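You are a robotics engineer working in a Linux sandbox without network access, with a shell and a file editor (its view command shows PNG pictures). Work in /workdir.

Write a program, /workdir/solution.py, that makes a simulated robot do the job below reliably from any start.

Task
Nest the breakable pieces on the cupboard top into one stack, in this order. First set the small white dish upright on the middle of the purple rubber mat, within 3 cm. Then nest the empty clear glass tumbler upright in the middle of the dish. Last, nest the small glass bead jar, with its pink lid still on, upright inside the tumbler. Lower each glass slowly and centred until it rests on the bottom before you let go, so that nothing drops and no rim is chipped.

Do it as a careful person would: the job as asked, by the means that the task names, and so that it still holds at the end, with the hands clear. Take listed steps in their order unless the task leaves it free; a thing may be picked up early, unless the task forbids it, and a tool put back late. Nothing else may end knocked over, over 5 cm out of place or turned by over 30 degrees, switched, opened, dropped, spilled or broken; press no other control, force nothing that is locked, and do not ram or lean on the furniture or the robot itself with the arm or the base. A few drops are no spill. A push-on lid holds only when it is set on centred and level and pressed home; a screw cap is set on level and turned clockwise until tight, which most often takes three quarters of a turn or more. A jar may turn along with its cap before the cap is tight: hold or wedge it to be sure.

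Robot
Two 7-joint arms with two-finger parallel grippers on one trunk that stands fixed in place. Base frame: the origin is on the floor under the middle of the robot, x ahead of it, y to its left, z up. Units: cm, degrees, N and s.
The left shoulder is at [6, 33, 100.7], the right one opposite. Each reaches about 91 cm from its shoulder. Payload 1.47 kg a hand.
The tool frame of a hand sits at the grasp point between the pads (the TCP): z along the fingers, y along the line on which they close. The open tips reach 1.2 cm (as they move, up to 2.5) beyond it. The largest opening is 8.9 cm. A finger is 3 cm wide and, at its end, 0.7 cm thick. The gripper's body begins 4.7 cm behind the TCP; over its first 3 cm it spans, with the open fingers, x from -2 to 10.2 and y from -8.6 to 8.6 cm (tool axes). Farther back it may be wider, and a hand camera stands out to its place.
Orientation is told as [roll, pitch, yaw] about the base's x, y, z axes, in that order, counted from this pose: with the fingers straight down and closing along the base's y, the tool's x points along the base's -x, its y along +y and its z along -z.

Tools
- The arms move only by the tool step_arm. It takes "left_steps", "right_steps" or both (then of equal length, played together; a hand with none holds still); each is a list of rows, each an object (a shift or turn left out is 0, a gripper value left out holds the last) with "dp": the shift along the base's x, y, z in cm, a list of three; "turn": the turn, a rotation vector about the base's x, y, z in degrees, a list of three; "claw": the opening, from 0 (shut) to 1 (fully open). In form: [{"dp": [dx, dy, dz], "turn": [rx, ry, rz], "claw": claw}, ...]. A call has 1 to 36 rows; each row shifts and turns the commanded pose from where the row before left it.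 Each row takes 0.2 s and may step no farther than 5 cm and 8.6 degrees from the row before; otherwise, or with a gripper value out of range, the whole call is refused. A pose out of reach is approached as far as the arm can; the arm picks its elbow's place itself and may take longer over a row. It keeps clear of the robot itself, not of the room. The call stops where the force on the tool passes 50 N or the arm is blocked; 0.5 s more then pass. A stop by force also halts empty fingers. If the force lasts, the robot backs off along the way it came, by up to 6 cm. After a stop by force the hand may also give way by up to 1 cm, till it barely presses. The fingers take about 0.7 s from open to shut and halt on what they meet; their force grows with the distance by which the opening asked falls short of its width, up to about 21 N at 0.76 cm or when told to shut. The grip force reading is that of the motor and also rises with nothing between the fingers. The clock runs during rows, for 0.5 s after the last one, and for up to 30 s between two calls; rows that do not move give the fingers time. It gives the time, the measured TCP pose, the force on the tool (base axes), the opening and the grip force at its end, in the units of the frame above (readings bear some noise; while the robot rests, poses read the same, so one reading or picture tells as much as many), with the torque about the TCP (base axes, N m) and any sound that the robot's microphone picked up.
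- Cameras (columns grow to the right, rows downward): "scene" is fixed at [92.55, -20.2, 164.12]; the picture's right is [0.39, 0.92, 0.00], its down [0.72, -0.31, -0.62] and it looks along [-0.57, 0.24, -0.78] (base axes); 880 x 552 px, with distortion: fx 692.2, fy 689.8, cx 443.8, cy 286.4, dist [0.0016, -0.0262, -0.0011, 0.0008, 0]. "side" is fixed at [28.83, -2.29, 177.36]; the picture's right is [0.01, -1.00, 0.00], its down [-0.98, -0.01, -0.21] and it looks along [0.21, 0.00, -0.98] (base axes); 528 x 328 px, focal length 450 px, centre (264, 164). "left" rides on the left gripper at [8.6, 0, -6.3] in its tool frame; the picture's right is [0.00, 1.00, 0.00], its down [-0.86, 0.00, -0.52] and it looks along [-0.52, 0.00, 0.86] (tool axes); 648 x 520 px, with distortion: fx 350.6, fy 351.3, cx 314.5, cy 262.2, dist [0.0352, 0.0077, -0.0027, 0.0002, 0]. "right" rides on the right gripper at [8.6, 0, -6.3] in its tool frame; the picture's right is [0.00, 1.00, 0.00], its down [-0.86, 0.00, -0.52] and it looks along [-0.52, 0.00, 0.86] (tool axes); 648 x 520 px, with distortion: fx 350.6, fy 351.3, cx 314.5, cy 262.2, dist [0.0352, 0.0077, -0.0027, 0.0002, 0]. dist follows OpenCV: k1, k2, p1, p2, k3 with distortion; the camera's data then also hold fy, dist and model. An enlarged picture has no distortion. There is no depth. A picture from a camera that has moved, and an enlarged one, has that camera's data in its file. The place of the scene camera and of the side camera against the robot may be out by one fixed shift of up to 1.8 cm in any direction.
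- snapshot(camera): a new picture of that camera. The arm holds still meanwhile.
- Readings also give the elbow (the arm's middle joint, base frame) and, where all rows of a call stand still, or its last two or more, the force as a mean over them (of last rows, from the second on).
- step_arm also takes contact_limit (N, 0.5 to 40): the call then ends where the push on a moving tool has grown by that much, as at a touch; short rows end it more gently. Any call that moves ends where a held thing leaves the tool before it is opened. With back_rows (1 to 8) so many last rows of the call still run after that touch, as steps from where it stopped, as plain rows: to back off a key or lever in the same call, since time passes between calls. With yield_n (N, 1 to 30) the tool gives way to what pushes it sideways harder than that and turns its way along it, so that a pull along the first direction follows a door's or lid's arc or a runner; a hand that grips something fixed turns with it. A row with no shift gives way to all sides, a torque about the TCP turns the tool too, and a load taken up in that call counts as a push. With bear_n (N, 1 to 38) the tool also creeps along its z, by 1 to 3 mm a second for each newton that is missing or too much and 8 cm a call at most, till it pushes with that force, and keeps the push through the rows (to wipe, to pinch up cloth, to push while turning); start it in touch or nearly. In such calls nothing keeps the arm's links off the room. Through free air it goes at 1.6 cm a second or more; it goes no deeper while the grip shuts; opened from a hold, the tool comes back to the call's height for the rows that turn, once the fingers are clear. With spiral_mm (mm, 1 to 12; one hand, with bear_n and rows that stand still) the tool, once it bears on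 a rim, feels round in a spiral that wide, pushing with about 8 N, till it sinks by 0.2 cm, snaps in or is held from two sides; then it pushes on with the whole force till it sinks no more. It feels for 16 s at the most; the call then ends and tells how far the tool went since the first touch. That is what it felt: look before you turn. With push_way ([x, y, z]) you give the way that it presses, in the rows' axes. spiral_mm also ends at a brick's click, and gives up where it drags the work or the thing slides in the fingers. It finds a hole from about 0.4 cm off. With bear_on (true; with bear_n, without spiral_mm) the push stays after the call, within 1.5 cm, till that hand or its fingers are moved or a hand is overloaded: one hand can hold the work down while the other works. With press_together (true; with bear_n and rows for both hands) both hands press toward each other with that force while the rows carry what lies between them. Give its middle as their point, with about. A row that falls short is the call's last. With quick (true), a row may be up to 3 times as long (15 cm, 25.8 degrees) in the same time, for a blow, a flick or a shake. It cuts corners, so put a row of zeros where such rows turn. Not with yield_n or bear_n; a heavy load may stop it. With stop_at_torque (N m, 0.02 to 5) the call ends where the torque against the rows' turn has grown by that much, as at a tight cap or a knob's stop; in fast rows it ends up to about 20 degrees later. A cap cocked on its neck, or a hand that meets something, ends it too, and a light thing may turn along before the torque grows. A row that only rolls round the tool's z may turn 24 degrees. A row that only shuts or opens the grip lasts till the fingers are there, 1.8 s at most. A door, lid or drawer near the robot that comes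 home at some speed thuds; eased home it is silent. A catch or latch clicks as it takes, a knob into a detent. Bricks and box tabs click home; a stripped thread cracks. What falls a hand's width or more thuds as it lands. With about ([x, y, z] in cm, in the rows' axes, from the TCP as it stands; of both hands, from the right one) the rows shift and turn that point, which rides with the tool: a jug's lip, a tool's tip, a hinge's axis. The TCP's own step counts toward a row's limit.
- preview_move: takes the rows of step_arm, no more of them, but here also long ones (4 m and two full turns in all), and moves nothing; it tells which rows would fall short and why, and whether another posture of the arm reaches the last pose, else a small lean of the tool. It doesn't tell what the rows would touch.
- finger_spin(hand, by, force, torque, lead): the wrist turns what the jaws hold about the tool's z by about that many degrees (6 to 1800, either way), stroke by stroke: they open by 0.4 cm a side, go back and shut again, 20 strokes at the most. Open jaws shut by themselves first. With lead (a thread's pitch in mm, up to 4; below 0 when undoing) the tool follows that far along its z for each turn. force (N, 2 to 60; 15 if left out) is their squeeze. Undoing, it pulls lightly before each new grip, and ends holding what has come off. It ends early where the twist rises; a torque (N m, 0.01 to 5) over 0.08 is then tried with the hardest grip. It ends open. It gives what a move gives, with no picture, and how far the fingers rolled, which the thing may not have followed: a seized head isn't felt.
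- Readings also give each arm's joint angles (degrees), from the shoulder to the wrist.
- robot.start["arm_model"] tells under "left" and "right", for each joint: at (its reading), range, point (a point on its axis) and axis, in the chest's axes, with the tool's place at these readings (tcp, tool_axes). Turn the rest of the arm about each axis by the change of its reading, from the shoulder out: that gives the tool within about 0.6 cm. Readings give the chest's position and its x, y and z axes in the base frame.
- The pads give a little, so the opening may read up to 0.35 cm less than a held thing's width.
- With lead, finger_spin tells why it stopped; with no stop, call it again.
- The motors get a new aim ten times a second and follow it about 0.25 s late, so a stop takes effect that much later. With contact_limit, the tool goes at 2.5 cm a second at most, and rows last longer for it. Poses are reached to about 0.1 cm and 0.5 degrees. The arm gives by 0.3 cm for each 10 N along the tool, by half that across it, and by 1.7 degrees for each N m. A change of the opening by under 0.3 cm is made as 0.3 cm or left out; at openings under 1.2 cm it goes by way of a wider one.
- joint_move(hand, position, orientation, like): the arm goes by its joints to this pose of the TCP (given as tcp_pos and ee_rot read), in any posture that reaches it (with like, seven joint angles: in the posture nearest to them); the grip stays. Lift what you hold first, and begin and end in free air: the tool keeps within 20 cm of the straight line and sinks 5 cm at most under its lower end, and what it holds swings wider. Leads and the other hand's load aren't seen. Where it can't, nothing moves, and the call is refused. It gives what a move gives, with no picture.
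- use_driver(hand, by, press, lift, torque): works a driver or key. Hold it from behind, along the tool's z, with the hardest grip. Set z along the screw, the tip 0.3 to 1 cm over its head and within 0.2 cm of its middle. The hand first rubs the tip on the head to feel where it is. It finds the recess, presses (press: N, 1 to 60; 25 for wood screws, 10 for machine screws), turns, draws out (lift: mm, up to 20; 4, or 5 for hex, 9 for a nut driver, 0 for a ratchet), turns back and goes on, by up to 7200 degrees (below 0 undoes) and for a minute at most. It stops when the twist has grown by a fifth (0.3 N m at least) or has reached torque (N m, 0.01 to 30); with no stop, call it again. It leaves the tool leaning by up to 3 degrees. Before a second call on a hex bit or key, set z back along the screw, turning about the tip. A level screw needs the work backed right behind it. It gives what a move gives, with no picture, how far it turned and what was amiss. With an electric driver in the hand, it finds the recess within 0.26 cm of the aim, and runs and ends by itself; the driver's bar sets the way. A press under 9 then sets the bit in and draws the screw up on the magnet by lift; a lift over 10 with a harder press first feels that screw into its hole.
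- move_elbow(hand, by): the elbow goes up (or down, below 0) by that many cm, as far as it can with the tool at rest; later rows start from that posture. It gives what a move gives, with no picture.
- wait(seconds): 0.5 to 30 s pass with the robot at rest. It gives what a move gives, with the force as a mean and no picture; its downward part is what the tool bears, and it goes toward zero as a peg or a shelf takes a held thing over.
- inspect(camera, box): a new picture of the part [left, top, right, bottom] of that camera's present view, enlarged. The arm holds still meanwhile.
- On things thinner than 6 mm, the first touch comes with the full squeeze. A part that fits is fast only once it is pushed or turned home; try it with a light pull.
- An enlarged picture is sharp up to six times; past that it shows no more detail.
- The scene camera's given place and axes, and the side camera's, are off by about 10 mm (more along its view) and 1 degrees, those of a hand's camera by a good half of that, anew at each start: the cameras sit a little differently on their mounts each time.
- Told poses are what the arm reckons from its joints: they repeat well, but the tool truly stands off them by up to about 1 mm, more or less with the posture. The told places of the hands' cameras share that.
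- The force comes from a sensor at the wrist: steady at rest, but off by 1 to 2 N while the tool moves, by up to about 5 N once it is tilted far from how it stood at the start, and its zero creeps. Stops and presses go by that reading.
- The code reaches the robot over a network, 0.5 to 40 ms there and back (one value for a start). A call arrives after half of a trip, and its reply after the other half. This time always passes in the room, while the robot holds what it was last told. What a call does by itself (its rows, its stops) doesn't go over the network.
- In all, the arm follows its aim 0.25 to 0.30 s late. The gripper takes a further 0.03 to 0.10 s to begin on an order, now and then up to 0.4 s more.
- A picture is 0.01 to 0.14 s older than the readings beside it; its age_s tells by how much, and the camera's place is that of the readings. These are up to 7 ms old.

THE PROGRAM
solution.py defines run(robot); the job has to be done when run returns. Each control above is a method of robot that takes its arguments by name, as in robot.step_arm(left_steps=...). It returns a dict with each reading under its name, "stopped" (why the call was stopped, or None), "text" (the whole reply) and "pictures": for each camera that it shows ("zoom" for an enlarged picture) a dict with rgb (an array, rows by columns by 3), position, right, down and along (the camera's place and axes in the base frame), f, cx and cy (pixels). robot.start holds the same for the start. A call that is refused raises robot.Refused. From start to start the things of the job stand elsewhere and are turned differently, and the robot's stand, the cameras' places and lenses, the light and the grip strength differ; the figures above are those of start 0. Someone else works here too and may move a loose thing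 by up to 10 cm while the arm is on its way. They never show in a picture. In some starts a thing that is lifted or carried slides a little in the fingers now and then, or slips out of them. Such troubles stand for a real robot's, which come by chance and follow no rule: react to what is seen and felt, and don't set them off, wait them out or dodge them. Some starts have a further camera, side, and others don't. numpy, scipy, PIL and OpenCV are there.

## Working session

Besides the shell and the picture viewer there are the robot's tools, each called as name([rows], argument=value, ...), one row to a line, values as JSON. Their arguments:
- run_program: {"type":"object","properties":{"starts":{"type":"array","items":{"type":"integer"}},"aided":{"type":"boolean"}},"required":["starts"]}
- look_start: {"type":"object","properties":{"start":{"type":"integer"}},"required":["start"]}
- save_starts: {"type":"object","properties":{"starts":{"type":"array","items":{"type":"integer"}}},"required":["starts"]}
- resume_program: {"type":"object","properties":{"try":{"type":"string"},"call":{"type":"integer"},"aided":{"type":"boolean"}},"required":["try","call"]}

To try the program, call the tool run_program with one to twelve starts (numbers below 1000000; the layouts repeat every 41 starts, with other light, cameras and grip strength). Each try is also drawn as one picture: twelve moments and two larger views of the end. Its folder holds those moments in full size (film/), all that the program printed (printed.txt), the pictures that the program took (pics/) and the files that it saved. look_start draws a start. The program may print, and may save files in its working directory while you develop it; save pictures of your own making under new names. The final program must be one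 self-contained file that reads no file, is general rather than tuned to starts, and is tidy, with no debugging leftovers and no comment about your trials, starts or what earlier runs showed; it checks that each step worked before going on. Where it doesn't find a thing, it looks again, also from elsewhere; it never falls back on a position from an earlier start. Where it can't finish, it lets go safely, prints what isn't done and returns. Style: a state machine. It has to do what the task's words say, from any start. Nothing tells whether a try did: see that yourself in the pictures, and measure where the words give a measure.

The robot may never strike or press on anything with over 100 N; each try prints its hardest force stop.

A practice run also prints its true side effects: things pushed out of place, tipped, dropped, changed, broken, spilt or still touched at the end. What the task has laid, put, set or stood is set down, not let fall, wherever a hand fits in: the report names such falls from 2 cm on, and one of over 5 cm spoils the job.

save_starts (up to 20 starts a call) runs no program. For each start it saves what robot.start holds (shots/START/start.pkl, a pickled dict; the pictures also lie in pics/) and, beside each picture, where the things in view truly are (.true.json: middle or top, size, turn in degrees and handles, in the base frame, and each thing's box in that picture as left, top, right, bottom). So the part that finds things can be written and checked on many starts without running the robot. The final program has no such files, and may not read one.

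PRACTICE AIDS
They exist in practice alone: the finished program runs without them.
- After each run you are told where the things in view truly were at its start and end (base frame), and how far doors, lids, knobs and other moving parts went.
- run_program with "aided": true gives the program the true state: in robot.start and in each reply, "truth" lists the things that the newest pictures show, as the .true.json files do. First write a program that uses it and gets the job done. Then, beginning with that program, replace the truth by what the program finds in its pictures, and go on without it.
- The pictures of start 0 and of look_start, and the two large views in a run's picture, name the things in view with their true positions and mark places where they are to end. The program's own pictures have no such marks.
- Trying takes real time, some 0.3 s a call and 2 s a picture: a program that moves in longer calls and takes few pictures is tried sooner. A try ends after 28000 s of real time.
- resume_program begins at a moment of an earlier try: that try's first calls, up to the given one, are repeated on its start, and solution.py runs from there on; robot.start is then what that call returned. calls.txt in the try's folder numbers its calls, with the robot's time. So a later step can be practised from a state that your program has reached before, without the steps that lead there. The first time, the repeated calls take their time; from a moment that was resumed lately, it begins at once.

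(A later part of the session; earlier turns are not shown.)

run_program(starts=[2000,2001,2002,2003,2004,2005,2006,2007,2008,2009,2010,2011])

```text
start 2000: the program ran to its end; ended at 237 s after 146 calls; force stops 0; side effects: none; picture: runs/030_start2000/film.png
truly, at the start (base frame, cm): small white dish middle [63.6, -24.1, 83.8], turned -48.0 degrees; purple embossing mat middle [45.2, 7.0, 82.1], turned 155.0 degrees; tumbler middle [63.1, 18.0, 86.6], turned 75.0 degrees; bead jar middle [62.7, -3.0, 86.6], turned -6.0 degrees; bead jar lid middle [62.6, -3.0, 90.9], turned -6.0 degrees
truly, at the end (base frame, cm): small white dish middle [45.1, 7.1, 83.9], turned -47.0 degrees; purple embossing mat middle [45.2, 7.0, 82.1], turned 154.0 degrees; tumbler middle [45.1, 7.1, 87.9], turned 75.0 degrees; bead jar middle [45.3, 7.1, 89.2], turned -6.0 degrees; bead jar lid middle [45.3, 7.1, 93.4], turned -6.0 degrees
truly, parts that move: left paper cupboard door turns from 0 (shut) to 108 (open) degrees: 0 at the start, 0 to 0 on the way, 0 at the end
Done: dish, tumbler and jar are nested on the mat.

start 2001: the program ran to its end; ended at 243 s after 146 calls; force stops 0; side effects: none; picture: runs/030_start2001/film.png
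truly, at the start (base frame, cm): small white dish middle [77.6, -32.2, 83.8], turned -5.0 degrees; purple embossing mat middle [55.2, -11.3, 82.1], turned -105.0 degrees; tumbler middle [87.8, 1.4, 86.6], turned 107.0 degrees; bead jar middle [78.3, -7.8, 86.6], turned 151.0 degrees
truly, at the end (base frame, cm): small white dish middle [55.1, -11.4, 83.9], turned -5.0 degrees; purple embossing mat middle [55.2, -11.3, 82.1], turned -105.0 degrees; tumbler middle [55.1, -11.4, 87.9], turned 107.0 degrees; bead jar middle [55.1, -11.4, 89.2], turned 151.0 degrees; bead jar lid middle [55.2, -11.4, 93.4], turned 151.0 degrees
truly, parts that move: left paper cupboard door turns from 0 (shut) to 108 (open) degrees: 0 at the start, 0 to 0 on the way, 0 at the end
Done: dish, tumbler and jar are nested on the mat.

start 2002: the program ran to its end; ended at 238 s after 149 calls; force stops 0; side effects: none; picture: runs/030_start2002/film.png
truly, at the start (base frame, cm): small white dish middle [72.4, 13.8, 83.8], turned -9.0 degrees; purple embossing mat middle [41.1, 18.8, 82.1], turned -10.0 degrees; tumbler middle [42.2, 38.5, 86.6], turned 159.0 degrees; bead jar middle [68.9, 52.0, 86.6], turned -168.0 degrees
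truly, at the end (base frame, cm): small white dish middle [41.1, 18.8, 83.9], turned 1.0 degrees; purple embossing mat middle [41.1, 18.8, 82.1], turned -10.0 degrees; tumbler middle [41.1, 18.8, 87.9], turned 159.0 degrees; bead jar middle [41.1, 18.8, 89.1], turned -168.0 degrees; bead jar lid middle [41.2, 18.8, 93.4], turned -168.0 degrees
Done: dish, tumbler and jar are nested on the mat.

start 2003: the program ran to its end; ended at 246 s after 153 calls; force stops 0; side effects: none; picture: runs/030_start2003/film.png
truly, at the start (base frame, cm): small white dish middle [80.1, -7.1, 83.8], turned 57.0 degrees; purple embossing mat middle [59.1, 11.3, 82.1], turned -12.0 degrees; tumbler middle [73.0, 27.4, 86.6], turned 2.0 degrees; bead jar middle [84.6, 8.6, 86.6], turned -25.0 degrees
truly, at the end (base frame, cm): small white dish middle [59.1, 11.5, 83.9], turned 58.0 degrees; purple embossing mat middle [59.1, 11.3, 82.1], turned -12.0 degrees; tumbler middle [59.1, 11.5, 87.9], turned 2.0 degrees; bead jar middle [59.0, 11.6, 89.2], turned -25.0 degrees; bead jar lid middle [59.0, 11.6, 93.4], turned -25.0 degrees
The dish does not show where it was; planning anew.
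Done: dish, tumbler and jar are nested on the mat.

start 2004: the program ran to its end; ended at 245 s after 153 calls; force stops 0; side effects: none; picture: runs/030_start2004/film.png
truly, at the start (base frame, cm): small white dish middle [62.4, -6.8, 83.8], turned -132.0 degrees; purple embossing mat middle [48.4, -1.6, 82.1], turned 134.0 degrees; tumbler middle [62.6, 20.3, 86.6], turned -179.0 degrees; bead jar middle [85.4, -5.7, 86.6], turned 41.0 degrees
truly, at the end (base frame, cm): small white dish middle [48.4, -1.6, 83.9], turned -131.0 degrees; purple embossing mat middle [48.4, -1.6, 82.1], turned 134.0 degrees; tumbler middle [48.4, -1.6, 87.9], turned -179.0 degrees; bead jar middle [48.5, -1.5, 89.1], turned 41.0 degrees; bead jar lid middle [48.5, -1.5, 93.4], turned 41.0 degrees
truly, parts that move: left paper cupboard door turns from 0 (shut) to 108 (open) degrees: 0 at the start, 0 to 0 on the way, 0 at the end
The dish does not show where it was; planning anew.
Done: dish, tumbler and jar are nested on the mat.

start 2005: the program ran to its end; ended at 239 s after 148 calls; force stops 0; side effects: none; picture: runs/030_start2005/film.png
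truly, at the start (base frame, cm): small white dish middle [73.8, -13.8, 83.8], turned -64.0 degrees; purple embossing mat middle [51.1, -4.0, 82.1], turned -150.0 degrees; tumbler middle [61.2, 9.8, 86.6], turned -137.0 degrees; bead jar middle [86.3, 0.5, 86.6], turned -173.0 degrees
truly, at the end (base frame, cm): small white dish middle [51.1, -3.9, 83.9], turned -65.0 degrees; purple embossing mat middle [51.1, -4.0, 82.1], turned -151.0 degrees; tumbler middle [51.1, -3.9, 87.9], turned -137.0 degrees; bead jar middle [51.3, -4.0, 89.2], turned -143.0 degrees; bead jar lid middle [51.3, -4.0, 93.4], turned -143.0 degrees
Done: dish, tumbler and jar are nested on the mat.

start 2006: the program ran to its end; ended at 242 s after 150 calls; force stops 0; side effects: none; picture: runs/030_start2006/film.png
truly, at the start (base frame, cm): small white dish middle [79.2, -20.2, 83.8], turned -87.0 degrees; purple embossing mat middle [56.9, 8.5, 82.1], turned 134.0 degrees; tumbler middle [69.9, 2.9, 86.6], turned 140.0 degrees; bead jar middle [83.9, 4.7, 86.6], turned 129.0 degrees
truly, at the end (base frame, cm): small white dish middle [56.8, 8.4, 83.9], turned -86.0 degrees; purple embossing mat middle [56.9, 8.5, 82.1], turned 134.0 degrees; tumbler middle [56.8, 8.4, 87.9], turned 141.0 degrees; bead jar middle [56.8, 8.4, 89.2], turned 129.0 degrees; bead jar lid middle [56.8, 8.4, 93.4], turned 129.0 degrees
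truly, parts that move: left paper cupboard door turns from 0 (shut) to 108 (open) degrees: 0 at the start, 0 to 0 on the way, 0 at the end
Done: dish, tumbler and jar are nested on the mat.

start 2007: the program ran to its end; ended at 240 s after 145 calls; force stops 0; side effects: none; picture: runs/030_start2007/film.png
truly, at the start (base frame, cm): small white dish middle [67.4, -9.1, 83.8], turned 78.0 degrees; purple embossing mat middle [46.2, -0.8, 82.1], turned -40.0 degrees; tumbler middle [73.6, 18.2, 86.6], turned -84.0 degrees; bead jar middle [80.6, 2.7, 86.6], turned -64.0 degrees
truly, at the end (base frame, cm): small white dish middle [46.1, -0.7, 83.9], turned 78.0 degrees; purple embossing mat middle [46.2, -0.8, 82.1], turned -41.0 degrees; tumbler middle [46.1, -0.7, 87.9], turned -123.0 degrees; bead jar middle [45.9, -0.8, 89.1], turned -64.0 degrees; bead jar lid middle [45.8, -0.9, 93.4], turned -64.0 degrees
truly, parts that move: left paper cupboard door turns from 0 (shut) to 108 (open) degrees: 0 at the start, 0 to 0 on the way, 0 at the end
Done: dish, tumbler and jar are nested on the mat.

start 2008: the program ran to its end; ended at 239 s after 147 calls; force stops 0; side effects: none; picture: runs/030_start2008/film.png
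truly, at the start (base frame, cm): small white dish middle [74.8, -4.4, 83.8], turned 88.0 degrees; purple embossing mat middle [44.5, 2.8, 82.1], turned 131.0 degrees; tumbler middle [69.7, 12.5, 86.6], turned 68.0 degrees; bead jar middle [87.9, 0.1, 86.6], turned -126.0 degrees
truly, at the end (base frame, cm): small white dish middle [44.5, 2.7, 83.9], turned 88.0 degrees; purple embossing mat middle [44.5, 2.8, 82.1], turned 131.0 degrees; tumbler middle [44.5, 2.7, 87.9], turned 68.0 degrees; bead jar middle [44.4, 2.7, 89.2], turned -166.0 degrees; bead jar lid middle [44.4, 2.7, 93.4], turned -166.0 degrees
Done: dish, tumbler and jar are nested on the mat.

start 2009: the program ran to its end; ended at 224 s after 142 calls; force stops 0; side effects: none; picture: runs/030_start2009/film.png
truly, at the start (base frame, cm): small white dish middle [53.9, -21.5, 83.8], turned 75.0 degrees; purple embossing mat middle [48.1, -5.6, 82.1], turned -45.0 degrees; tumbler middle [58.4, 16.7, 86.6], turned 86.0 degrees; bead jar middle [73.7, 7.8, 86.6], turned -83.0 degrees
truly, at the end (base frame, cm): small white dish middle [48.2, -5.8, 83.9], turned 74.0 degrees; purple embossing mat middle [48.1, -5.6, 82.1], turned -45.0 degrees; tumbler middle [48.2, -5.8, 87.9], turned 86.0 degrees; bead jar middle [48.2, -5.7, 89.2], turned -83.0 degrees; bead jar lid middle [48.2, -5.7, 93.4], turned -83.0 degrees
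truly, parts that move: left paper cupboard door turns from 0 (shut) to 108 (open) degrees: 0 at the start, 0 to 0 on the way, 0 at the end
Done: dish, tumbler and jar are nested on the mat.

start 2010: the program ran to its end; ended at 243 s after 153 calls; force stops 0; side effects: none; picture: runs/030_start2010/film.png
truly, at the start (base frame, cm): small white dish middle [76.2, -6.8, 83.8], turned -30.0 degrees; purple embossing mat middle [47.9, 8.1, 82.1], turned -50.0 degrees; tumbler middle [67.8, 23.6, 86.6], turned -135.0 degrees; bead jar middle [86.1, 11.3, 86.6], turned -169.0 degrees
truly, at the end (base frame, cm): small white dish middle [48.0, 8.1, 83.9], turned 0.0 degrees; purple embossing mat middle [47.9, 8.1, 82.1], turned -50.0 degrees; tumbler middle [48.0, 8.1, 87.9], turned -136.0 degrees; bead jar middle [47.9, 8.1, 89.1], turned -169.0 degrees; bead jar lid middle [47.8, 8.2, 93.4], turned -169.0 degrees
Done: dish, tumbler and jar are nested on the mat.

start 2011: the program ran to its end; ended at 244 s after 151 calls; force stops 0; side effects: none; picture: runs/030_start2011/film.png
truly, at the start (base frame, cm): small white dish middle [69.1, -16.7, 83.8], turned -25.0 degrees; purple embossing mat middle [56.6, 3.1, 82.1], turned -111.0 degrees; tumbler middle [73.0, 24.6, 86.6], turned 33.0 degrees; bead jar middle [91.4, 13.2, 86.6], turned -33.0 degrees
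truly, at the end (base frame, cm): small white dish middle [56.6, 3.1, 83.9], turned -25.0 degrees; purple embossing mat middle [56.6, 3.1, 82.1], turned -111.0 degrees; tumbler middle [56.6, 3.1, 87.9], turned 33.0 degrees; bead jar middle [56.5, 3.1, 89.1], turned -3.0 degrees
truly, parts that move: left paper cupboard door turns from 0 (shut) to 108 (open) degrees: 0 at the start, 0 to 0 on the way, 0 at the end
Done: dish, tumbler and jar are nested on the mat.
```

View /workdir/runs/030_start2007/film.png

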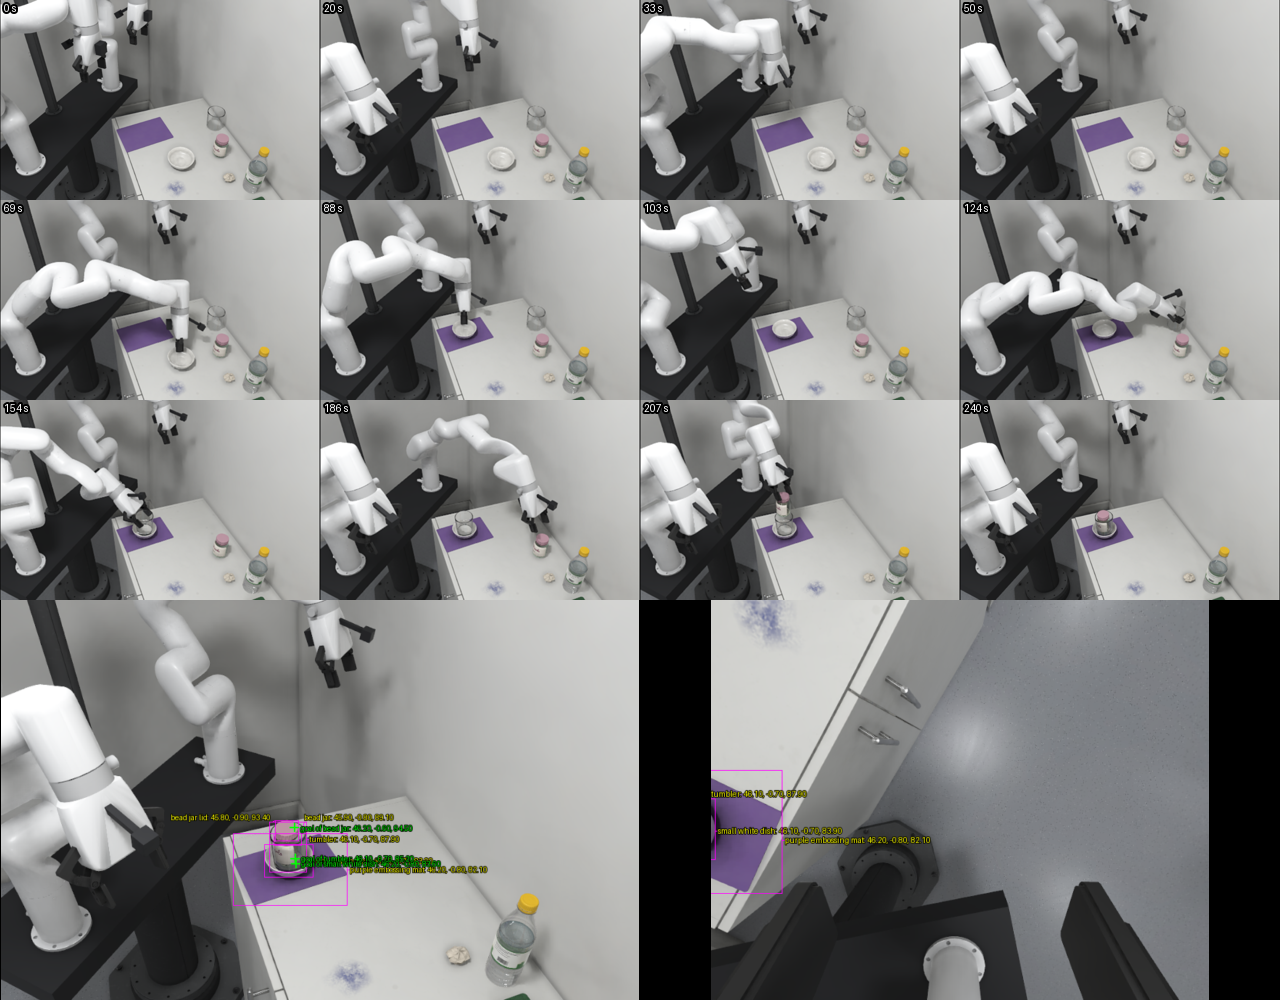

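run_program(starts=[2012,2013,2014,2015,2016,2017,2018,2019,2020,2021,2022,2023])

```text
start 2012: the program ran to its end; ended at 235 s after 148 calls; force stops 0; side effects: none; picture: runs/031_start2012/film.png
truly, at the start (base frame, cm): small white dish middle [72.8, -4.2, 83.8], turned -56.0 degrees; purple embossing mat middle [49.8, 9.9, 82.1], turned -63.0 degrees; tumbler middle [75.4, 13.4, 86.6], turned -93.0 degrees; bead jar middle [79.4, -20.1, 86.6], turned 63.0 degrees
truly, at the end (base frame, cm): small white dish middle [49.6, 9.7, 83.9], turned -56.0 degrees; purple embossing mat middle [49.8, 9.9, 82.1], turned -63.0 degrees; tumbler middle [49.6, 9.7, 87.9], turned -93.0 degrees; bead jar middle [49.7, 9.7, 89.2], turned 63.0 degrees; bead jar lid middle [49.7, 9.7, 93.4], turned 63.0 degrees
truly, parts that move: small spray bottle trigger turns from 0 (shut) to 20 (open) degrees: -0 at the start, -0 to -0 on the way, -0 at the end
Done: dish, tumbler and jar are nested on the mat.

start 2013: the program ran to its end; ended at 249 s after 147 calls; force stops 0; side effects: none; picture: runs/031_start2013/film.png
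truly, at the start (base frame, cm): small white dish middle [79.1, -20.1, 83.8], turned -23.0 degrees; purple embossing mat middle [52.5, 2.5, 82.1], turned 41.0 degrees; tumbler middle [81.5, 23.8, 86.6], turned -19.0 degrees; bead jar middle [67.1, -8.1, 86.6], turned 0.0 degrees; bead jar lid middle [67.1, -8.1, 90.9], turned 0.0 degrees
truly, at the end (base frame, cm): small white dish middle [52.7, 2.4, 83.9], turned -24.0 degrees; purple embossing mat middle [52.5, 2.5, 82.1], turned 41.0 degrees; tumbler middle [52.7, 2.4, 87.9], turned -18.0 degrees; bead jar middle [52.8, 2.4, 89.1], turned -1.0 degrees; bead jar lid middle [52.8, 2.4, 93.4], turned -1.0 degrees
truly, parts that move: right paper cupboard door turns from 0 (shut) to 108 (open) degrees: 0 at the start, 0 to 0 on the way, 0 at the end; small spray bottle trigger turns from 0 (shut) to 20 (open) degrees: -0 at the start, -0 to -0 on the way, -0 at the end; left paper cupboard door turns from 0 (shut) to 108 (open) degrees: 0 at the start, 0 to 0 on the way, 0 at the end
Done: dish, tumbler and jar are nested on the mat.

start 2014: the program ran to its end; ended at 224 s after 138 calls; force stops 0; side effects: none; picture: runs/031_start2014/film.png
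truly, at the start (base frame, cm): small white dish middle [69.4, -15.8, 83.8], turned 45.0 degrees; purple embossing mat middle [52.0, 1.6, 82.1], turned -30.0 degrees; tumbler middle [68.7, 13.2, 86.6], turned -99.0 degrees; bead jar middle [71.6, 0.4, 86.6], turned 8.0 degrees
truly, at the end (base frame, cm): small white dish middle [52.0, 1.4, 83.9], turned 44.0 degrees; purple embossing mat middle [52.0, 1.6, 82.1], turned -30.0 degrees; tumbler middle [52.0, 1.4, 87.9], turned -99.0 degrees; bead jar middle [52.0, 1.5, 89.2], turned 8.0 degrees
truly, parts that move: left paper cupboard door turns from 0 (shut) to 108 (open) degrees: 0 at the start, 0 to 0 on the way, 0 at the end
Done: dish, tumbler and jar are nested on the mat.

start 2015: the program ran to its end; ended at 248 s after 151 calls; force stops 0; side effects: none; picture: runs/031_start2015/film.png
truly, at the start (base frame, cm): small white dish middle [75.7, -9.0, 83.8], turned 69.0 degrees; purple embossing mat middle [56.7, 6.0, 82.1], turned 149.0 degrees; tumbler middle [78.1, 18.0, 86.6], turned 103.0 degrees; bead jar middle [93.9, -15.8, 86.6], turned 50.0 degrees
truly, at the end (base frame, cm): small white dish middle [56.7, 5.8, 83.9], turned 69.0 degrees; purple embossing mat middle [56.7, 6.0, 82.1], turned 149.0 degrees; tumbler middle [56.7, 5.8, 87.9], turned 103.0 degrees; bead jar middle [56.6, 5.8, 89.2], turned 29.0 degrees; bead jar lid middle [56.6, 5.8, 93.4], turned 29.0 degrees
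truly, parts that move: left paper cupboard door turns from 0 (shut) to 108 (open) degrees: 0 at the start, 0 to 0 on the way, 0 at the end
Done: dish, tumbler and jar are nested on the mat.

start 2016: the program ran to its end; ended at 242 s after 149 calls; force stops 0; side effects: none; picture: runs/031_start2016/film.png
truly, at the start (base frame, cm): small white dish middle [74.7, -25.6, 83.8], turned -136.0 degrees; purple embossing mat middle [51.8, -0.1, 82.1], turned 46.0 degrees; tumbler middle [77.8, 13.3, 86.6], turned -25.0 degrees; bead jar middle [84.6, -2.0, 86.6], turned -80.0 degrees
truly, at the end (base frame, cm): small white dish middle [51.8, 0.1, 83.9], turned -136.0 degrees; purple embossing mat middle [51.8, -0.1, 82.1], turned 46.0 degrees; tumbler middle [51.8, 0.1, 87.9], turned 25.0 degrees; bead jar middle [51.8, 0.2, 89.1], turned -80.0 degrees; bead jar lid middle [51.8, 0.3, 93.4], turned -80.0 degrees
Done: dish, tumbler and jar are nested on the mat.

start 2017: the program ran to its end; ended at 256 s after 158 calls; force stops 0; side effects: none; picture: runs/031_start2017/film.png
truly, at the start (base frame, cm): small white dish middle [65.3, 13.0, 83.8], turned -139.0 degrees; purple embossing mat middle [38.3, 12.2, 82.1], turned -101.0 degrees; tumbler middle [44.0, 26.9, 86.6], turned -96.0 degrees; bead jar middle [71.8, 46.6, 86.6], turned -69.0 degrees
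truly, at the end (base frame, cm): small white dish middle [38.2, 12.1, 83.9], turned -139.0 degrees; purple embossing mat middle [38.3, 12.2, 82.1], turned -101.0 degrees; tumbler middle [38.2, 12.1, 87.9], turned -96.0 degrees; bead jar middle [38.2, 12.1, 89.2], turned -79.0 degrees; bead jar lid middle [38.2, 12.1, 93.4], turned -79.0 degrees; lid middle [84.0, 42.0, 103.0], turned -90.0 degrees
truly, parts that move: left paper cupboard door turns from 0 (shut) to 108 (open) degrees: 0 at the start, 0 to 0 on the way, 0 at the end
Done: dish, tumbler and jar are nested on the mat.

start 2018: the program ran to its end; ended at 242 s after 146 calls; force stops 0; side effects: none; picture: runs/031_start2018/film.png
truly, at the start (base frame, cm): small white dish middle [74.1, -28.8, 83.8], turned 71.0 degrees; purple embossing mat middle [55.3, 10.8, 82.1], turned 106.0 degrees; tumbler middle [86.8, 2.0, 86.6], turned 45.0 degrees; bead jar middle [81.5, 13.2, 86.6], turned -93.0 degrees
truly, at the end (base frame, cm): small white dish middle [55.3, 10.8, 83.9], turned 72.0 degrees; purple embossing mat middle [55.3, 10.8, 82.1], turned 106.0 degrees; tumbler middle [55.3, 10.8, 87.9], turned 96.0 degrees; bead jar middle [55.3, 10.8, 89.2], turned -93.0 degrees; bead jar lid middle [55.3, 10.8, 93.4], turned -93.0 degrees
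truly, parts that move: right paper cupboard door turns from 0 (shut) to 108 (open) degrees: 0 at the start, 0 to 0 on the way, 0 at the end
Done: dish, tumbler and jar are nested on the mat.

start 2019: the program ran to its end; ended at 224 s after 139 calls; force stops 0; side effects: none; picture: runs/031_start2019/film.png
truly, at the start (base frame, cm): small white dish middle [64.9, -23.5, 83.8], turned 137.0 degrees; purple embossing mat middle [46.9, -2.3, 82.1], turned 45.0 degrees; tumbler middle [68.0, 14.3, 86.6], turned -122.0 degrees; bead jar middle [58.2, 6.4, 86.6], turned -119.0 degrees; bead jar lid middle [58.2, 6.4, 90.9], turned -119.0 degrees
truly, at the end (base frame, cm): small white dish middle [46.9, -2.1, 83.9], turned 158.0 degrees; purple embossing mat middle [46.9, -2.3, 82.1], turned 45.0 degrees; tumbler middle [46.9, -2.1, 87.9], turned -122.0 degrees; bead jar middle [46.9, -2.2, 89.2], turned -119.0 degrees; bead jar lid middle [46.9, -2.2, 93.4], turned -119.0 degrees
truly, parts that move: left paper cupboard door turns from 0 (shut) to 108 (open) degrees: 0 at the start, 0 to 0 on the way, 0 at the end
Done: dish, tumbler and jar are nested on the mat.

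start 2020: the program ran to its end; ended at 231 s after 144 calls; force stops 0; side effects: none; picture: runs/031_start2020/film.png
truly, at the start (base frame, cm): small white dish middle [74.8, -2.1, 83.8], turned -48.0 degrees; purple embossing mat middle [54.2, 6.8, 82.1], turned 145.0 degrees; tumbler middle [66.6, 26.7, 86.6], turned 143.0 degrees; bead jar middle [87.0, 8.5, 86.6], turned -41.0 degrees
truly, at the end (base frame, cm): small white dish middle [54.2, 6.8, 83.9], turned -49.0 degrees; purple embossing mat middle [54.2, 6.8, 82.1], turned 145.0 degrees; tumbler middle [54.2, 6.8, 87.9], turned 144.0 degrees; bead jar middle [54.1, 6.7, 89.1], turned -41.0 degrees; bead jar lid middle [54.1, 6.7, 93.4], turned -41.0 degrees
truly, parts that move: left paper cupboard door turns from 0 (shut) to 108 (open) degrees: 0 at the start, 0 to 0 on the way, 0 at the end
Done: dish, tumbler and jar are nested on the mat.

start 2021: the program ran to its end; ended at 244 s after 153 calls; force stops 0; side effects: none; picture: runs/031_start2021/film.png
truly, at the start (base frame, cm): small white dish middle [75.3, -21.1, 83.8], turned -76.0 degrees; purple embossing mat middle [59.2, -2.2, 82.1], turned 175.0 degrees; tumbler middle [76.1, 14.7, 86.6], turned 5.0 degrees; bead jar middle [83.9, -8.5, 86.6], turned -37.0 degrees
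truly, at the end (base frame, cm): small white dish middle [59.1, -2.3, 83.9], turned -75.0 degrees; purple embossing mat middle [59.2, -2.2, 82.1], turned 175.0 degrees; tumbler middle [59.1, -2.3, 87.9], turned -5.0 degrees; bead jar middle [59.1, -2.2, 89.2], turned -37.0 degrees
truly, parts that move: left paper cupboard door turns from 0 (shut) to 108 (open) degrees: 0 at the start, 0 to 0 on the way, 0 at the end
Done: dish, tumbler and jar are nested on the mat.

start 2022: the program ran to its end; ended at 239 s after 148 calls; force stops 0; side effects: none; picture: runs/031_start2022/film.png
truly, at the start (base frame, cm): small white dish middle [84.9, -2.8, 83.8], turned -161.0 degrees; purple embossing mat middle [64.2, 10.3, 82.1], turned 56.0 degrees; tumbler middle [86.3, 17.2, 86.6], turned 160.0 degrees; bead jar middle [80.8, -18.1, 86.6], turned 77.0 degrees
truly, at the end (base frame, cm): small white dish middle [64.1, 10.4, 83.9], turned -163.0 degrees; purple embossing mat middle [64.2, 10.3, 82.1], turned 56.0 degrees; tumbler middle [64.1, 10.4, 87.9], turned 161.0 degrees; bead jar middle [64.2, 10.5, 89.2], turned 97.0 degrees; bead jar lid middle [64.2, 10.5, 93.4], turned 97.0 degrees
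Done: dish, tumbler and jar are nested on the mat.

start 2023: the program ran to its end; ended at 247 s after 147 calls; force stops 0; side effects: none; picture: runs/031_start2023/film.png
truly, at the start (base frame, cm): small white dish middle [67.7, -7.7, 83.8], turned 142.0 degrees; purple embossing mat middle [52.0, 5.4, 82.1], turned -37.0 degrees; tumbler middle [69.6, 24.1, 86.6], turned -162.0 degrees; bead jar middle [82.6, -5.8, 86.6], turned -96.0 degrees
truly, at the end (base frame, cm): small white dish middle [52.0, 5.4, 83.9], turned 143.0 degrees; purple embossing mat middle [52.0, 5.4, 82.1], turned -37.0 degrees; tumbler middle [52.0, 5.4, 87.9], turned -162.0 degrees; bead jar middle [52.1, 5.3, 89.2], turned -97.0 degrees; bead jar lid middle [52.0, 5.3, 93.4], turned -97.0 degrees
truly, parts that move: left paper cupboard door turns from 0 (shut) to 108 (open) degrees: 0 at the start, 0 to 0 on the way, 0 at the end
The dish does not show where it was; planning anew.
Done: dish, tumbler and jar are nested on the mat.
```

run_program(starts=[2024,2025,2026,2027,2028,2029,2030,2031,2032,2033,2034,2035])

```text
start 2024: the program ran to its end; ended at 233 s after 142 calls; force stops 0; side effects: none; picture: runs/032_start2024/film.png
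truly, at the start (base frame, cm): small white dish middle [61.2, -9.1, 83.8], turned 31.0 degrees; purple embossing mat middle [45.3, 10.5, 82.1], turned 135.0 degrees; tumbler middle [69.9, 13.2, 86.6], turned -74.0 degrees; bead jar middle [78.7, 5.7, 86.6], turned 49.0 degrees
truly, at the end (base frame, cm): small white dish middle [45.3, 10.7, 83.9], turned 31.0 degrees; purple embossing mat middle [45.3, 10.5, 82.1], turned 135.0 degrees; tumbler middle [45.3, 10.7, 87.9], turned -74.0 degrees; bead jar middle [45.2, 10.7, 89.2], turned 49.0 degrees; bead jar lid middle [45.2, 10.7, 93.4], turned 49.0 degrees
truly, parts that move: left paper cupboard door turns from 0 (shut) to 108 (open) degrees: 0 at the start, 0 to 0 on the way, 0 at the end
Done: dish, tumbler and jar are nested on the mat.

start 2025: the program ran to its end; ended at 246 s after 150 calls; force stops 0; side effects: none; picture: runs/032_start2025/film.png
truly, at the start (base frame, cm): small white dish middle [68.4, -18.3, 83.8], turned -140.0 degrees; purple embossing mat middle [58.1, -0.3, 82.1], turned 137.0 degrees; tumbler middle [72.8, 26.4, 86.6], turned -8.0 degrees; bead jar middle [89.8, -17.8, 86.6], turned 130.0 degrees
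truly, at the end (base frame, cm): small white dish middle [58.0, -0.5, 83.9], turned -138.0 degrees; purple embossing mat middle [58.1, -0.3, 82.1], turned 137.0 degrees; tumbler middle [58.0, -0.5, 87.9], turned -8.0 degrees; bead jar middle [58.0, -0.5, 89.2], turned 130.0 degrees
truly, parts that move: left paper cupboard door turns from 0 (shut) to 108 (open) degrees: 0 at the start, 0 to 0 on the way, 0 at the end
Done: dish, tumbler and jar are nested on the mat.

start 2026: the program ran to its end; ended at 241 s after 148 calls; force stops 0; side effects: none; picture: runs/032_start2026/film.png
truly, at the start (base frame, cm): small white dish middle [78.7, -15.5, 83.8], turned -113.0 degrees; purple embossing mat middle [55.2, 13.7, 82.1], turned 28.0 degrees; tumbler middle [78.1, 29.4, 86.6], turned -34.0 degrees; bead jar middle [82.2, 7.4, 86.6], turned 8.0 degrees
truly, at the end (base frame, cm): small white dish middle [55.2, 13.7, 83.9], turned -112.0 degrees; purple embossing mat middle [55.2, 13.7, 82.1], turned 28.0 degrees; tumbler middle [55.2, 13.7, 87.9], turned -34.0 degrees; bead jar middle [55.0, 13.7, 89.2], turned 8.0 degrees; bead jar lid middle [55.0, 13.7, 93.4], turned 8.0 degrees
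truly, parts that move: left paper cupboard door turns from 0 (shut) to 108 (open) degrees: 0 at the start, 0 to 0 on the way, 0 at the end
Done: dish, tumbler and jar are nested on the mat.

start 2027: the program ran to its end; ended at 232 s after 145 calls; force stops 0; side effects: none; picture: runs/032_start2027/film.png
truly, at the start (base frame, cm): small white dish middle [75.9, -29.8, 83.8], turned 104.0 degrees; purple embossing mat middle [55.3, -19.8, 82.1], turned 49.0 degrees; tumbler middle [75.5, 6.0, 86.6], turned 131.0 degrees; bead jar middle [68.9, -2.0, 86.6], turned -153.0 degrees; bead jar lid middle [68.9, -2.0, 90.9], turned -153.0 degrees
truly, at the end (base frame, cm): small white dish middle [55.5, -19.7, 83.9], turned 106.0 degrees; purple embossing mat middle [55.3, -19.8, 82.1], turned 49.0 degrees; tumbler middle [55.5, -19.7, 87.9], turned 131.0 degrees; bead jar middle [55.6, -19.6, 89.2], turned -153.0 degrees; bead jar lid middle [55.6, -19.6, 93.4], turned -153.0 degrees
truly, parts that move: left paper cupboard door turns from 0 (shut) to 108 (open) degrees: 0 at the start, 0 to 0 on the way, 0 at the end
Done: dish, tumbler and jar are nested on the mat.

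start 2028: the program ran to its end; ended at 231 s after 142 calls; force stops 0; side effects: none; picture: runs/032_start2028/film.png
truly, at the start (base frame, cm): small white dish middle [75.9, -8.9, 83.8], turned 37.0 degrees; purple embossing mat middle [63.6, 11.5, 82.1], turned 30.0 degrees; tumbler middle [80.8, 20.2, 86.6], turned 127.0 degrees; bead jar middle [87.7, 3.8, 86.6], turned 28.0 degrees
truly, at the end (base frame, cm): small white dish middle [63.9, 11.2, 83.9], turned 35.0 degrees; purple embossing mat middle [63.6, 11.5, 82.1], turned 30.0 degrees; tumbler middle [63.9, 11.2, 87.9], turned 127.0 degrees; bead jar middle [63.9, 11.2, 89.2], turned 28.0 degrees; bead jar lid middle [63.9, 11.2, 93.4], turned 28.0 degrees
truly, parts that move: left paper cupboard door turns from 0 (shut) to 108 (open) degrees: 0 at the start, 0 to 0 on the way, 0 at the end
Done: dish, tumbler and jar are nested on the mat.

start 2029: the program ran to its end; ended at 245 s after 155 calls; force stops 0; side effects: none; picture: runs/032_start2029/film.png
truly, at the start (base frame, cm): small white dish middle [77.0, -1.8, 83.8], turned -100.0 degrees; purple embossing mat middle [44.1, 5.7, 82.1], turned -123.0 degrees; tumbler middle [64.1, 9.4, 86.6], turned -92.0 degrees; bead jar middle [85.6, -15.1, 86.6], turned -29.0 degrees
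truly, at the end (base frame, cm): small white dish middle [44.2, 5.7, 83.9], turned -100.0 degrees; purple embossing mat middle [44.1, 5.7, 82.1], turned -123.0 degrees; tumbler middle [44.2, 5.8, 87.9], turned -93.0 degrees; bead jar middle [44.1, 5.8, 89.1], turned -29.0 degrees; bead jar lid middle [44.1, 5.7, 93.4], turned -29.0 degrees
truly, parts that move: left paper cupboard door turns from 0 (shut) to 108 (open) degrees: 0 at the start, 0 to 0 on the way, 0 at the end
Done: dish, tumbler and jar are nested on the mat.

start 2030: the program ran to its end; ended at 258 s after 164 calls; force stops 0; side effects: none; picture: runs/032_start2030/film.png
truly, at the start (base frame, cm): small white dish middle [67.4, -12.4, 83.8], turned -10.0 degrees; purple embossing mat middle [46.2, 3.5, 82.1], turned -71.0 degrees; tumbler middle [58.0, 20.2, 86.6], turned 64.0 degrees; bead jar middle [76.9, 17.8, 86.6], turned -70.0 degrees
truly, at the end (base frame, cm): small white dish middle [46.3, 3.5, 83.9], turned -9.0 degrees; purple embossing mat middle [46.2, 3.5, 82.1], turned -71.0 degrees; tumbler middle [46.3, 3.5, 87.9], turned 64.0 degrees; bead jar middle [46.2, 3.6, 89.1], turned -120.0 degrees; bead jar lid middle [46.1, 3.6, 93.4], turned -120.0 degrees
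The dish does not show where it was; planning anew.
Done: dish, tumbler and jar are nested on the mat.

start 2031: the program ran to its end; ended at 219 s after 136 calls; force stops 0; side effects: none; picture: runs/032_start2031/film.png
truly, at the start (base frame, cm): small white dish middle [58.5, -7.6, 83.8], turned 129.0 degrees; purple embossing mat middle [55.2, 8.5, 82.1], turned -45.0 degrees; tumbler middle [66.9, 31.3, 86.6], turned -27.0 degrees; bead jar middle [75.8, 22.9, 86.6], turned -158.0 degrees
truly, at the end (base frame, cm): small white dish middle [55.4, 8.5, 83.9], turned 131.0 degrees; purple embossing mat middle [55.1, 8.5, 82.1], turned -45.0 degrees; tumbler middle [55.4, 8.5, 87.9], turned -27.0 degrees; bead jar middle [55.5, 8.5, 89.2], turned -158.0 degrees; bead jar lid middle [55.5, 8.5, 93.4], turned -158.0 degrees
truly, parts that move: left paper cupboard door turns from 0 (shut) to 108 (open) degrees: 0 at the start, 0 to 0 on the way, 0 at the end
Done: dish, tumbler and jar are nested on the mat.

start 2032: the program ran to its end; ended at 236 s after 144 calls; force stops 0; side effects: none; picture: runs/032_start2032/film.png
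truly, at the start (base frame, cm): small white dish middle [71.1, -24.7, 83.8], turned 113.0 degrees; purple embossing mat middle [45.0, 7.6, 82.1], turned -133.0 degrees; tumbler middle [80.9, 2.0, 86.6], turned -70.0 degrees; bead jar middle [71.3, 11.6, 86.6], turned 25.0 degrees; bead jar lid middle [71.3, 11.6, 90.9], turned 25.0 degrees
truly, at the end (base frame, cm): small white dish middle [45.0, 7.6, 83.9], turned 114.0 degrees; purple embossing mat middle [45.0, 7.6, 82.1], turned -133.0 degrees; tumbler middle [44.9, 7.6, 87.9], turned -70.0 degrees; bead jar middle [45.0, 7.6, 89.1], turned 26.0 degrees; bead jar lid middle [45.1, 7.6, 93.4], turned 26.0 degrees
truly, parts that move: right paper cupboard door turns from 0 (shut) to 108 (open) degrees: 0 at the start, 0 to 0 on the way, 0 at the end; left paper cupboard door turns from 0 (shut) to 108 (open) degrees: 0 at the start, 0 to 0 on the way, 0 at the end
Done: dish, tumbler and jar are nested on the mat.

start 2033: the program ran to its end; ended at 233 s after 145 calls; force stops 0; side effects: none; picture: runs/032_start2033/film.png
truly, at the start (base frame, cm): small white dish middle [71.6, -17.3, 83.8], turned -52.0 degrees; purple embossing mat middle [64.1, 4.0, 82.1], turned -125.0 degrees; tumbler middle [75.3, 21.6, 86.6], turned 114.0 degrees; bead jar middle [86.3, 5.7, 86.6], turned 107.0 degrees
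truly, at the end (base frame, cm): small white dish middle [64.3, 3.8, 83.9], turned -53.0 degrees; purple embossing mat middle [64.1, 4.0, 82.1], turned -125.0 degrees; tumbler middle [64.3, 3.8, 87.9], turned 114.0 degrees; bead jar middle [64.3, 3.6, 89.1], turned 107.0 degrees
truly, parts that move: left paper cupboard door turns from 0 (shut) to 108 (open) degrees: 0 at the start, 0 to 0 on the way, 0 at the end
Done: dish, tumbler and jar are nested on the mat.

start 2034: the program ran to its end; ended at 249 s after 159 calls; force stops 0; side effects: none; picture: runs/032_start2034/film.png
truly, at the start (base frame, cm): small white dish middle [75.3, -17.6, 83.8], turned 12.0 degrees; purple embossing mat middle [61.9, -1.6, 82.1], turned 134.0 degrees; tumbler middle [86.5, 8.0, 86.6], turned -147.0 degrees; bead jar middle [92.1, -15.3, 86.6], turned -151.0 degrees
truly, at the end (base frame, cm): small white dish middle [62.0, -1.6, 83.9], turned 11.0 degrees; purple embossing mat middle [61.9, -1.6, 82.1], turned 134.0 degrees; tumbler middle [62.0, -1.6, 87.9], turned -147.0 degrees; bead jar middle [61.9, -1.6, 89.2], turned -131.0 degrees
truly, parts that move: left paper cupboard door turns from 0 (shut) to 108 (open) degrees: 0 at the start, 0 to 0 on the way, 0 at the end; small spray bottle trigger turns from 0 (shut) to 20 (open) degrees: -0 at the start, -0 to -0 on the way, -0 at the end
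Done: dish, tumbler and jar are nested on the mat.

start 2035: the program ran to its end; ended at 264 s after 165 calls; force stops 0; side effects: none; picture: runs/032_start2035/film.png
truly, at the start (base frame, cm): small white dish middle [66.4, -10.9, 83.8], turned 162.0 degrees; purple embossing mat middle [58.7, 5.0, 82.1], turned -45.0 degrees; tumbler middle [76.2, 23.5, 86.6], turned 171.0 degrees; bead jar middle [90.1, 9.1, 86.6], turned 76.0 degrees
truly, at the end (base frame, cm): small white dish middle [58.6, 5.0, 83.9], turned -168.0 degrees; purple embossing mat middle [58.7, 5.0, 82.1], turned -45.0 degrees; tumbler middle [58.6, 5.0, 87.9], turned 171.0 degrees; bead jar middle [58.6, 5.0, 89.2], turned 76.0 degrees; bead jar lid middle [58.6, 5.0, 93.4], turned 76.0 degrees
truly, parts that move: left paper cupboard door turns from 0 (shut) to 108 (open) degrees: 0 at the start, 0 to 0 on the way, 0 at the end
The dish does not show where it was; planning anew.
Done: dish, tumbler and jar are nested on the mat.
```

run_program(starts=[2036,2037,2038,2039,2040,31337,48211,77003,123456,250001,654321,987654])

```text
start 2036: the program ran to its end; ended at 241 s after 149 calls; force stops 0; side effects: none; picture: runs/033_start2036/film.png
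truly, at the start (base frame, cm): small white dish middle [78.6, -17.8, 83.8], turned 36.0 degrees; purple embossing mat middle [67.8, 5.2, 82.1], turned 38.0 degrees; tumbler middle [74.2, 19.9, 86.6], turned 21.0 degrees; bead jar middle [88.6, 6.7, 86.6], turned 109.0 degrees
truly, at the end (base frame, cm): small white dish middle [67.9, 5.1, 83.9], turned 34.0 degrees; purple embossing mat middle [67.8, 5.2, 82.1], turned 38.0 degrees; tumbler middle [67.9, 5.1, 87.9], turned 21.0 degrees; bead jar middle [67.8, 5.1, 89.2], turned 109.0 degrees
truly, parts that move: left paper cupboard door turns from 0 (shut) to 108 (open) degrees: 0 at the start, 0 to 0 on the way, 0 at the end
Done: dish, tumbler and jar are nested on the mat.

start 2037: the program ran to its end; ended at 233 s after 146 calls; force stops 0; side effects: none; picture: runs/033_start2037/film.png
truly, at the start (base frame, cm): small white dish middle [68.1, -37.0, 83.8], turned 69.0 degrees; purple embossing mat middle [52.0, -4.2, 82.1], turned -129.0 degrees; tumbler middle [71.1, 12.0, 86.6], turned 116.0 degrees; bead jar middle [79.1, -6.3, 86.6], turned 144.0 degrees
truly, at the end (base frame, cm): small white dish middle [51.8, -4.0, 83.9], turned 67.0 degrees; purple embossing mat middle [52.0, -4.2, 82.1], turned -129.0 degrees; tumbler middle [51.8, -4.0, 87.9], turned 147.0 degrees; bead jar middle [51.8, -4.1, 89.1], turned 144.0 degrees; bead jar lid middle [51.9, -4.1, 93.4], turned 144.0 degrees
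Done: dish, tumbler and jar are nested on the mat.

start 2038: the program ran to its end; ended at 251 s after 162 calls; force stops 0; side effects: none; picture: runs/033_start2038/film.png
truly, at the start (base frame, cm): small white dish middle [27.8, -64.4, 83.8], turned 140.0 degrees; purple embossing mat middle [34.7, -28.8, 82.1], turned 37.0 degrees; tumbler middle [59.5, -44.0, 86.6], turned 163.0 degrees; bead jar middle [65.4, -63.5, 86.6], turned -45.0 degrees
truly, at the end (base frame, cm): small white dish middle [34.8, -28.6, 83.9], turned 140.0 degrees; purple embossing mat middle [34.7, -28.8, 82.1], turned 37.0 degrees; tumbler middle [34.8, -28.6, 87.9], turned 163.0 degrees; bead jar middle [34.8, -28.5, 89.2], turned -105.0 degrees; bead jar lid middle [34.8, -28.5, 93.4], turned -105.0 degrees; lid middle [62.0, -74.0, 103.0], turned 180.0 degrees; crumpled paper ball middle [55.8, -68.0, 83.2], turned 180.0 degrees
The dish does not show where it was; planning anew.
Done: dish, tumbler and jar are nested on the mat.

start 2039: the program ran to its end; ended at 224 s after 138 calls; force stops 0; side effects: none; picture: runs/033_start2039/film.png
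truly, at the start (base frame, cm): small white dish middle [70.0, -6.4, 83.8], turned -135.0 degrees; purple embossing mat middle [55.2, 8.5, 82.1], turned -45.0 degrees; tumbler middle [68.6, 21.9, 86.6], turned -135.0 degrees; bead jar middle [79.9, 9.2, 86.6], turned -135.0 degrees
truly, at the end (base frame, cm): small white dish middle [55.2, 8.7, 83.9], turned -155.0 degrees; purple embossing mat middle [55.2, 8.5, 82.1], turned -45.0 degrees; tumbler middle [55.2, 8.7, 87.9], turned -135.0 degrees; bead jar middle [55.0, 8.7, 89.1], turned -135.0 degrees; bead jar lid middle [55.0, 8.7, 93.4], turned -135.0 degrees
Done: dish, tumbler and jar are nested on the mat.

start 2040: the program ran to its end; ended at 237 s after 144 calls; force stops 0; side effects: none; picture: runs/033_start2040/film.png
truly, at the start (base frame, cm): small white dish middle [85.2, -16.6, 83.8], turned -12.0 degrees; purple embossing mat middle [59.6, 14.1, 82.1], turned 134.0 degrees; tumbler middle [70.3, 29.0, 86.6], turned -13.0 degrees; bead jar middle [88.2, 6.0, 86.6], turned -176.0 degrees
truly, at the end (base frame, cm): small white dish middle [59.4, 14.0, 83.9], turned -14.0 degrees; purple embossing mat middle [59.6, 14.1, 82.1], turned 134.0 degrees; tumbler middle [59.4, 14.0, 87.9], turned -13.0 degrees; bead jar middle [59.4, 14.0, 89.2], turned -176.0 degrees; bead jar lid middle [59.4, 14.0, 93.4], turned -176.0 degrees
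Done: dish, tumbler and jar are nested on the mat.

start 31337: the program ran to its end; ended at 248 s after 148 calls; force stops 0; side effects: none; picture: runs/033_start31337/film.png
truly, at the start (base frame, cm): small white dish middle [84.9, -2.8, 83.8], turned -161.0 degrees; purple embossing mat middle [64.2, 10.3, 82.1], turned 56.0 degrees; tumbler middle [86.3, 17.2, 86.6], turned 161.0 degrees; bead jar middle [80.8, -18.1, 86.6], turned 77.0 degrees
truly, at the end (base frame, cm): small white dish middle [64.1, 10.3, 83.9], turned -162.0 degrees; purple embossing mat middle [64.2, 10.3, 82.1], turned 56.0 degrees; tumbler middle [64.1, 10.3, 87.9], turned 160.0 degrees; bead jar middle [64.1, 10.3, 89.2], turned 97.0 degrees; bead jar lid middle [64.1, 10.3, 93.4], turned 97.0 degrees
Done: dish, tumbler and jar are nested on the mat.

start 48211: the program ran to its end; ended at 222 s after 142 calls; force stops 0; side effects: none; picture: runs/033_start48211/film.png
truly, at the start (base frame, cm): small white dish middle [62.4, -6.8, 83.8], turned -132.0 degrees; purple embossing mat middle [48.4, -1.6, 82.1], turned 134.0 degrees; tumbler middle [62.6, 20.3, 86.6], turned -179.0 degrees; bead jar middle [85.4, -5.6, 86.6], turned 41.0 degrees
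truly, at the end (base frame, cm): small white dish middle [48.5, -1.7, 83.9], turned -132.0 degrees; purple embossing mat middle [48.4, -1.6, 82.1], turned 134.0 degrees; tumbler middle [48.5, -1.7, 87.9], turned -179.0 degrees; bead jar middle [48.6, -1.6, 89.1], turned 41.0 degrees; bead jar lid middle [48.6, -1.6, 93.4], turned 41.0 degrees
truly, parts that move: left paper cupboard door turns from 0 (shut) to 108 (open) degrees: 0 at the start, 0 to 0 on the way, 0 at the end
Done: dish, tumbler and jar are nested on the mat.

start 77003: the program ran to its end; ended at 229 s after 140 calls; force stops 0; side effects: none; picture: runs/033_start77003/film.png
truly, at the start (base frame, cm): small white dish middle [69.4, -15.8, 83.8], turned 45.0 degrees; purple embossing mat middle [52.0, 1.6, 82.1], turned -30.0 degrees; tumbler middle [68.7, 13.2, 86.6], turned -99.0 degrees; bead jar middle [71.6, 0.4, 86.6], turned 8.0 degrees
truly, at the end (base frame, cm): small white dish middle [51.9, 1.6, 83.9], turned 44.0 degrees; purple embossing mat middle [52.0, 1.6, 82.1], turned -30.0 degrees; tumbler middle [51.9, 1.6, 87.9], turned -99.0 degrees; bead jar middle [52.0, 1.5, 89.1], turned 8.0 degrees
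truly, parts that move: left paper cupboard door turns from 0 (shut) to 108 (open) degrees: 0 at the start, 0 to 0 on the way, 0 at the end
Done: dish, tumbler and jar are nested on the mat.

start 123456: the program ran to its end; ended at 243 s after 149 calls; force stops 0; side effects: none; picture: runs/033_start123456/film.png
truly, at the start (base frame, cm): small white dish middle [69.4, -15.8, 83.8], turned 45.0 degrees; purple embossing mat middle [52.0, 1.6, 82.1], turned -30.0 degrees; tumbler middle [68.7, 13.2, 86.6], turned -99.0 degrees; bead jar middle [71.6, 0.4, 86.6], turned 8.0 degrees
truly, at the end (base frame, cm): small white dish middle [51.9, 1.8, 83.9], turned 47.0 degrees; purple embossing mat middle [52.0, 1.6, 82.1], turned -30.0 degrees; tumbler middle [51.9, 1.8, 87.9], turned -98.0 degrees; bead jar middle [51.9, 1.7, 89.2], turned 8.0 degrees
truly, parts that move: left paper cupboard door turns from 0 (shut) to 108 (open) degrees: 0 at the start, 0 to 0 on the way, 0 at the end
The tumbler does not show where it was; planning anew.
Done: dish, tumbler and jar are nested on the mat.

start 250001: the program ran to its end; ended at 253 s after 158 calls; force stops 0; side effects: none; picture: runs/033_start250001/film.png
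truly, at the start (base frame, cm): small white dish middle [71.6, -17.3, 83.8], turned -52.0 degrees; purple embossing mat middle [64.1, 4.0, 82.1], turned -125.0 degrees; tumbler middle [75.3, 21.6, 86.6], turned 113.0 degrees; bead jar middle [86.3, 5.7, 86.6], turned 107.0 degrees
truly, at the end (base frame, cm): small white dish middle [64.0, 4.0, 83.9], turned -51.0 degrees; purple embossing mat middle [64.1, 4.0, 82.1], turned -125.0 degrees; tumbler middle [64.0, 4.0, 87.9], turned 114.0 degrees; bead jar middle [64.0, 4.0, 89.1], turned 107.0 degrees
truly, parts that move: left paper cupboard door turns from 0 (shut) to 108 (open) degrees: 0 at the start, 0 to 0 on the way, 0 at the end
The dish does not show where it was; planning anew.
Done: dish, tumbler and jar are nested on the mat.

start 654321: the program ran to its end; ended at 252 s after 147 calls; force stops 0; side effects: none; picture: runs/033_start654321/film.png
truly, at the start (base frame, cm): small white dish middle [69.1, -16.7, 83.8], turned -25.0 degrees; purple embossing mat middle [56.6, 3.1, 82.1], turned -111.0 degrees; tumbler middle [73.0, 24.6, 86.6], turned 33.0 degrees; bead jar middle [91.4, 13.2, 86.6], turned -33.0 degrees
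truly, at the end (base frame, cm): small white dish middle [56.7, 3.2, 83.9], turned -25.0 degrees; purple embossing mat middle [56.6, 3.1, 82.1], turned -111.0 degrees; tumbler middle [56.7, 3.1, 87.9], turned 33.0 degrees; bead jar middle [43.8, 2.7, 86.8], turned -63.0 degrees; bead jar lid middle [43.6, 2.8, 91.0], turned -63.0 degrees
truly, parts that move: left paper cupboard door turns from 0 (shut) to 108 (open) degrees: 0 at the start, 0 to 0 on the way, 0 at the end
The tumbler does not show where it was; planning anew.
Setback in carry: no clear way for the left hand
Setback in carry: no clear way for the left hand
Setback in carry: no clear way for the left hand
Setback in carry: no clear way for the left hand
Setback in carry: no clear way for the left hand
Not done: nest the jar in the tumbler.

start 987654: the program ran to its end; ended at 230 s after 140 calls; force stops 0; side effects: none; picture: runs/033_start987654/film.png
truly, at the start (base frame, cm): small white dish middle [69.4, -15.8, 83.8], turned 45.0 degrees; purple embossing mat middle [52.0, 1.6, 82.1], turned -30.0 degrees; tumbler middle [68.7, 13.2, 86.6], turned -99.0 degrees; bead jar middle [71.6, 0.4, 86.6], turned 8.0 degrees; bead jar lid middle [71.6, 0.4, 90.9], turned 8.0 degrees
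truly, at the end (base frame, cm): small white dish middle [52.0, 1.8, 83.9], turned 46.0 degrees; purple embossing mat middle [52.0, 1.6, 82.1], turned -30.0 degrees; tumbler middle [52.0, 1.8, 87.9], turned -99.0 degrees; bead jar middle [52.1, 1.8, 89.1], turned 8.0 degrees
truly, parts that move: left paper cupboard door turns from 0 (shut) to 108 (open) degrees: 0 at the start, 0 to 0 on the way, 0 at the end
Done: dish, tumbler and jar are nested on the mat.
```

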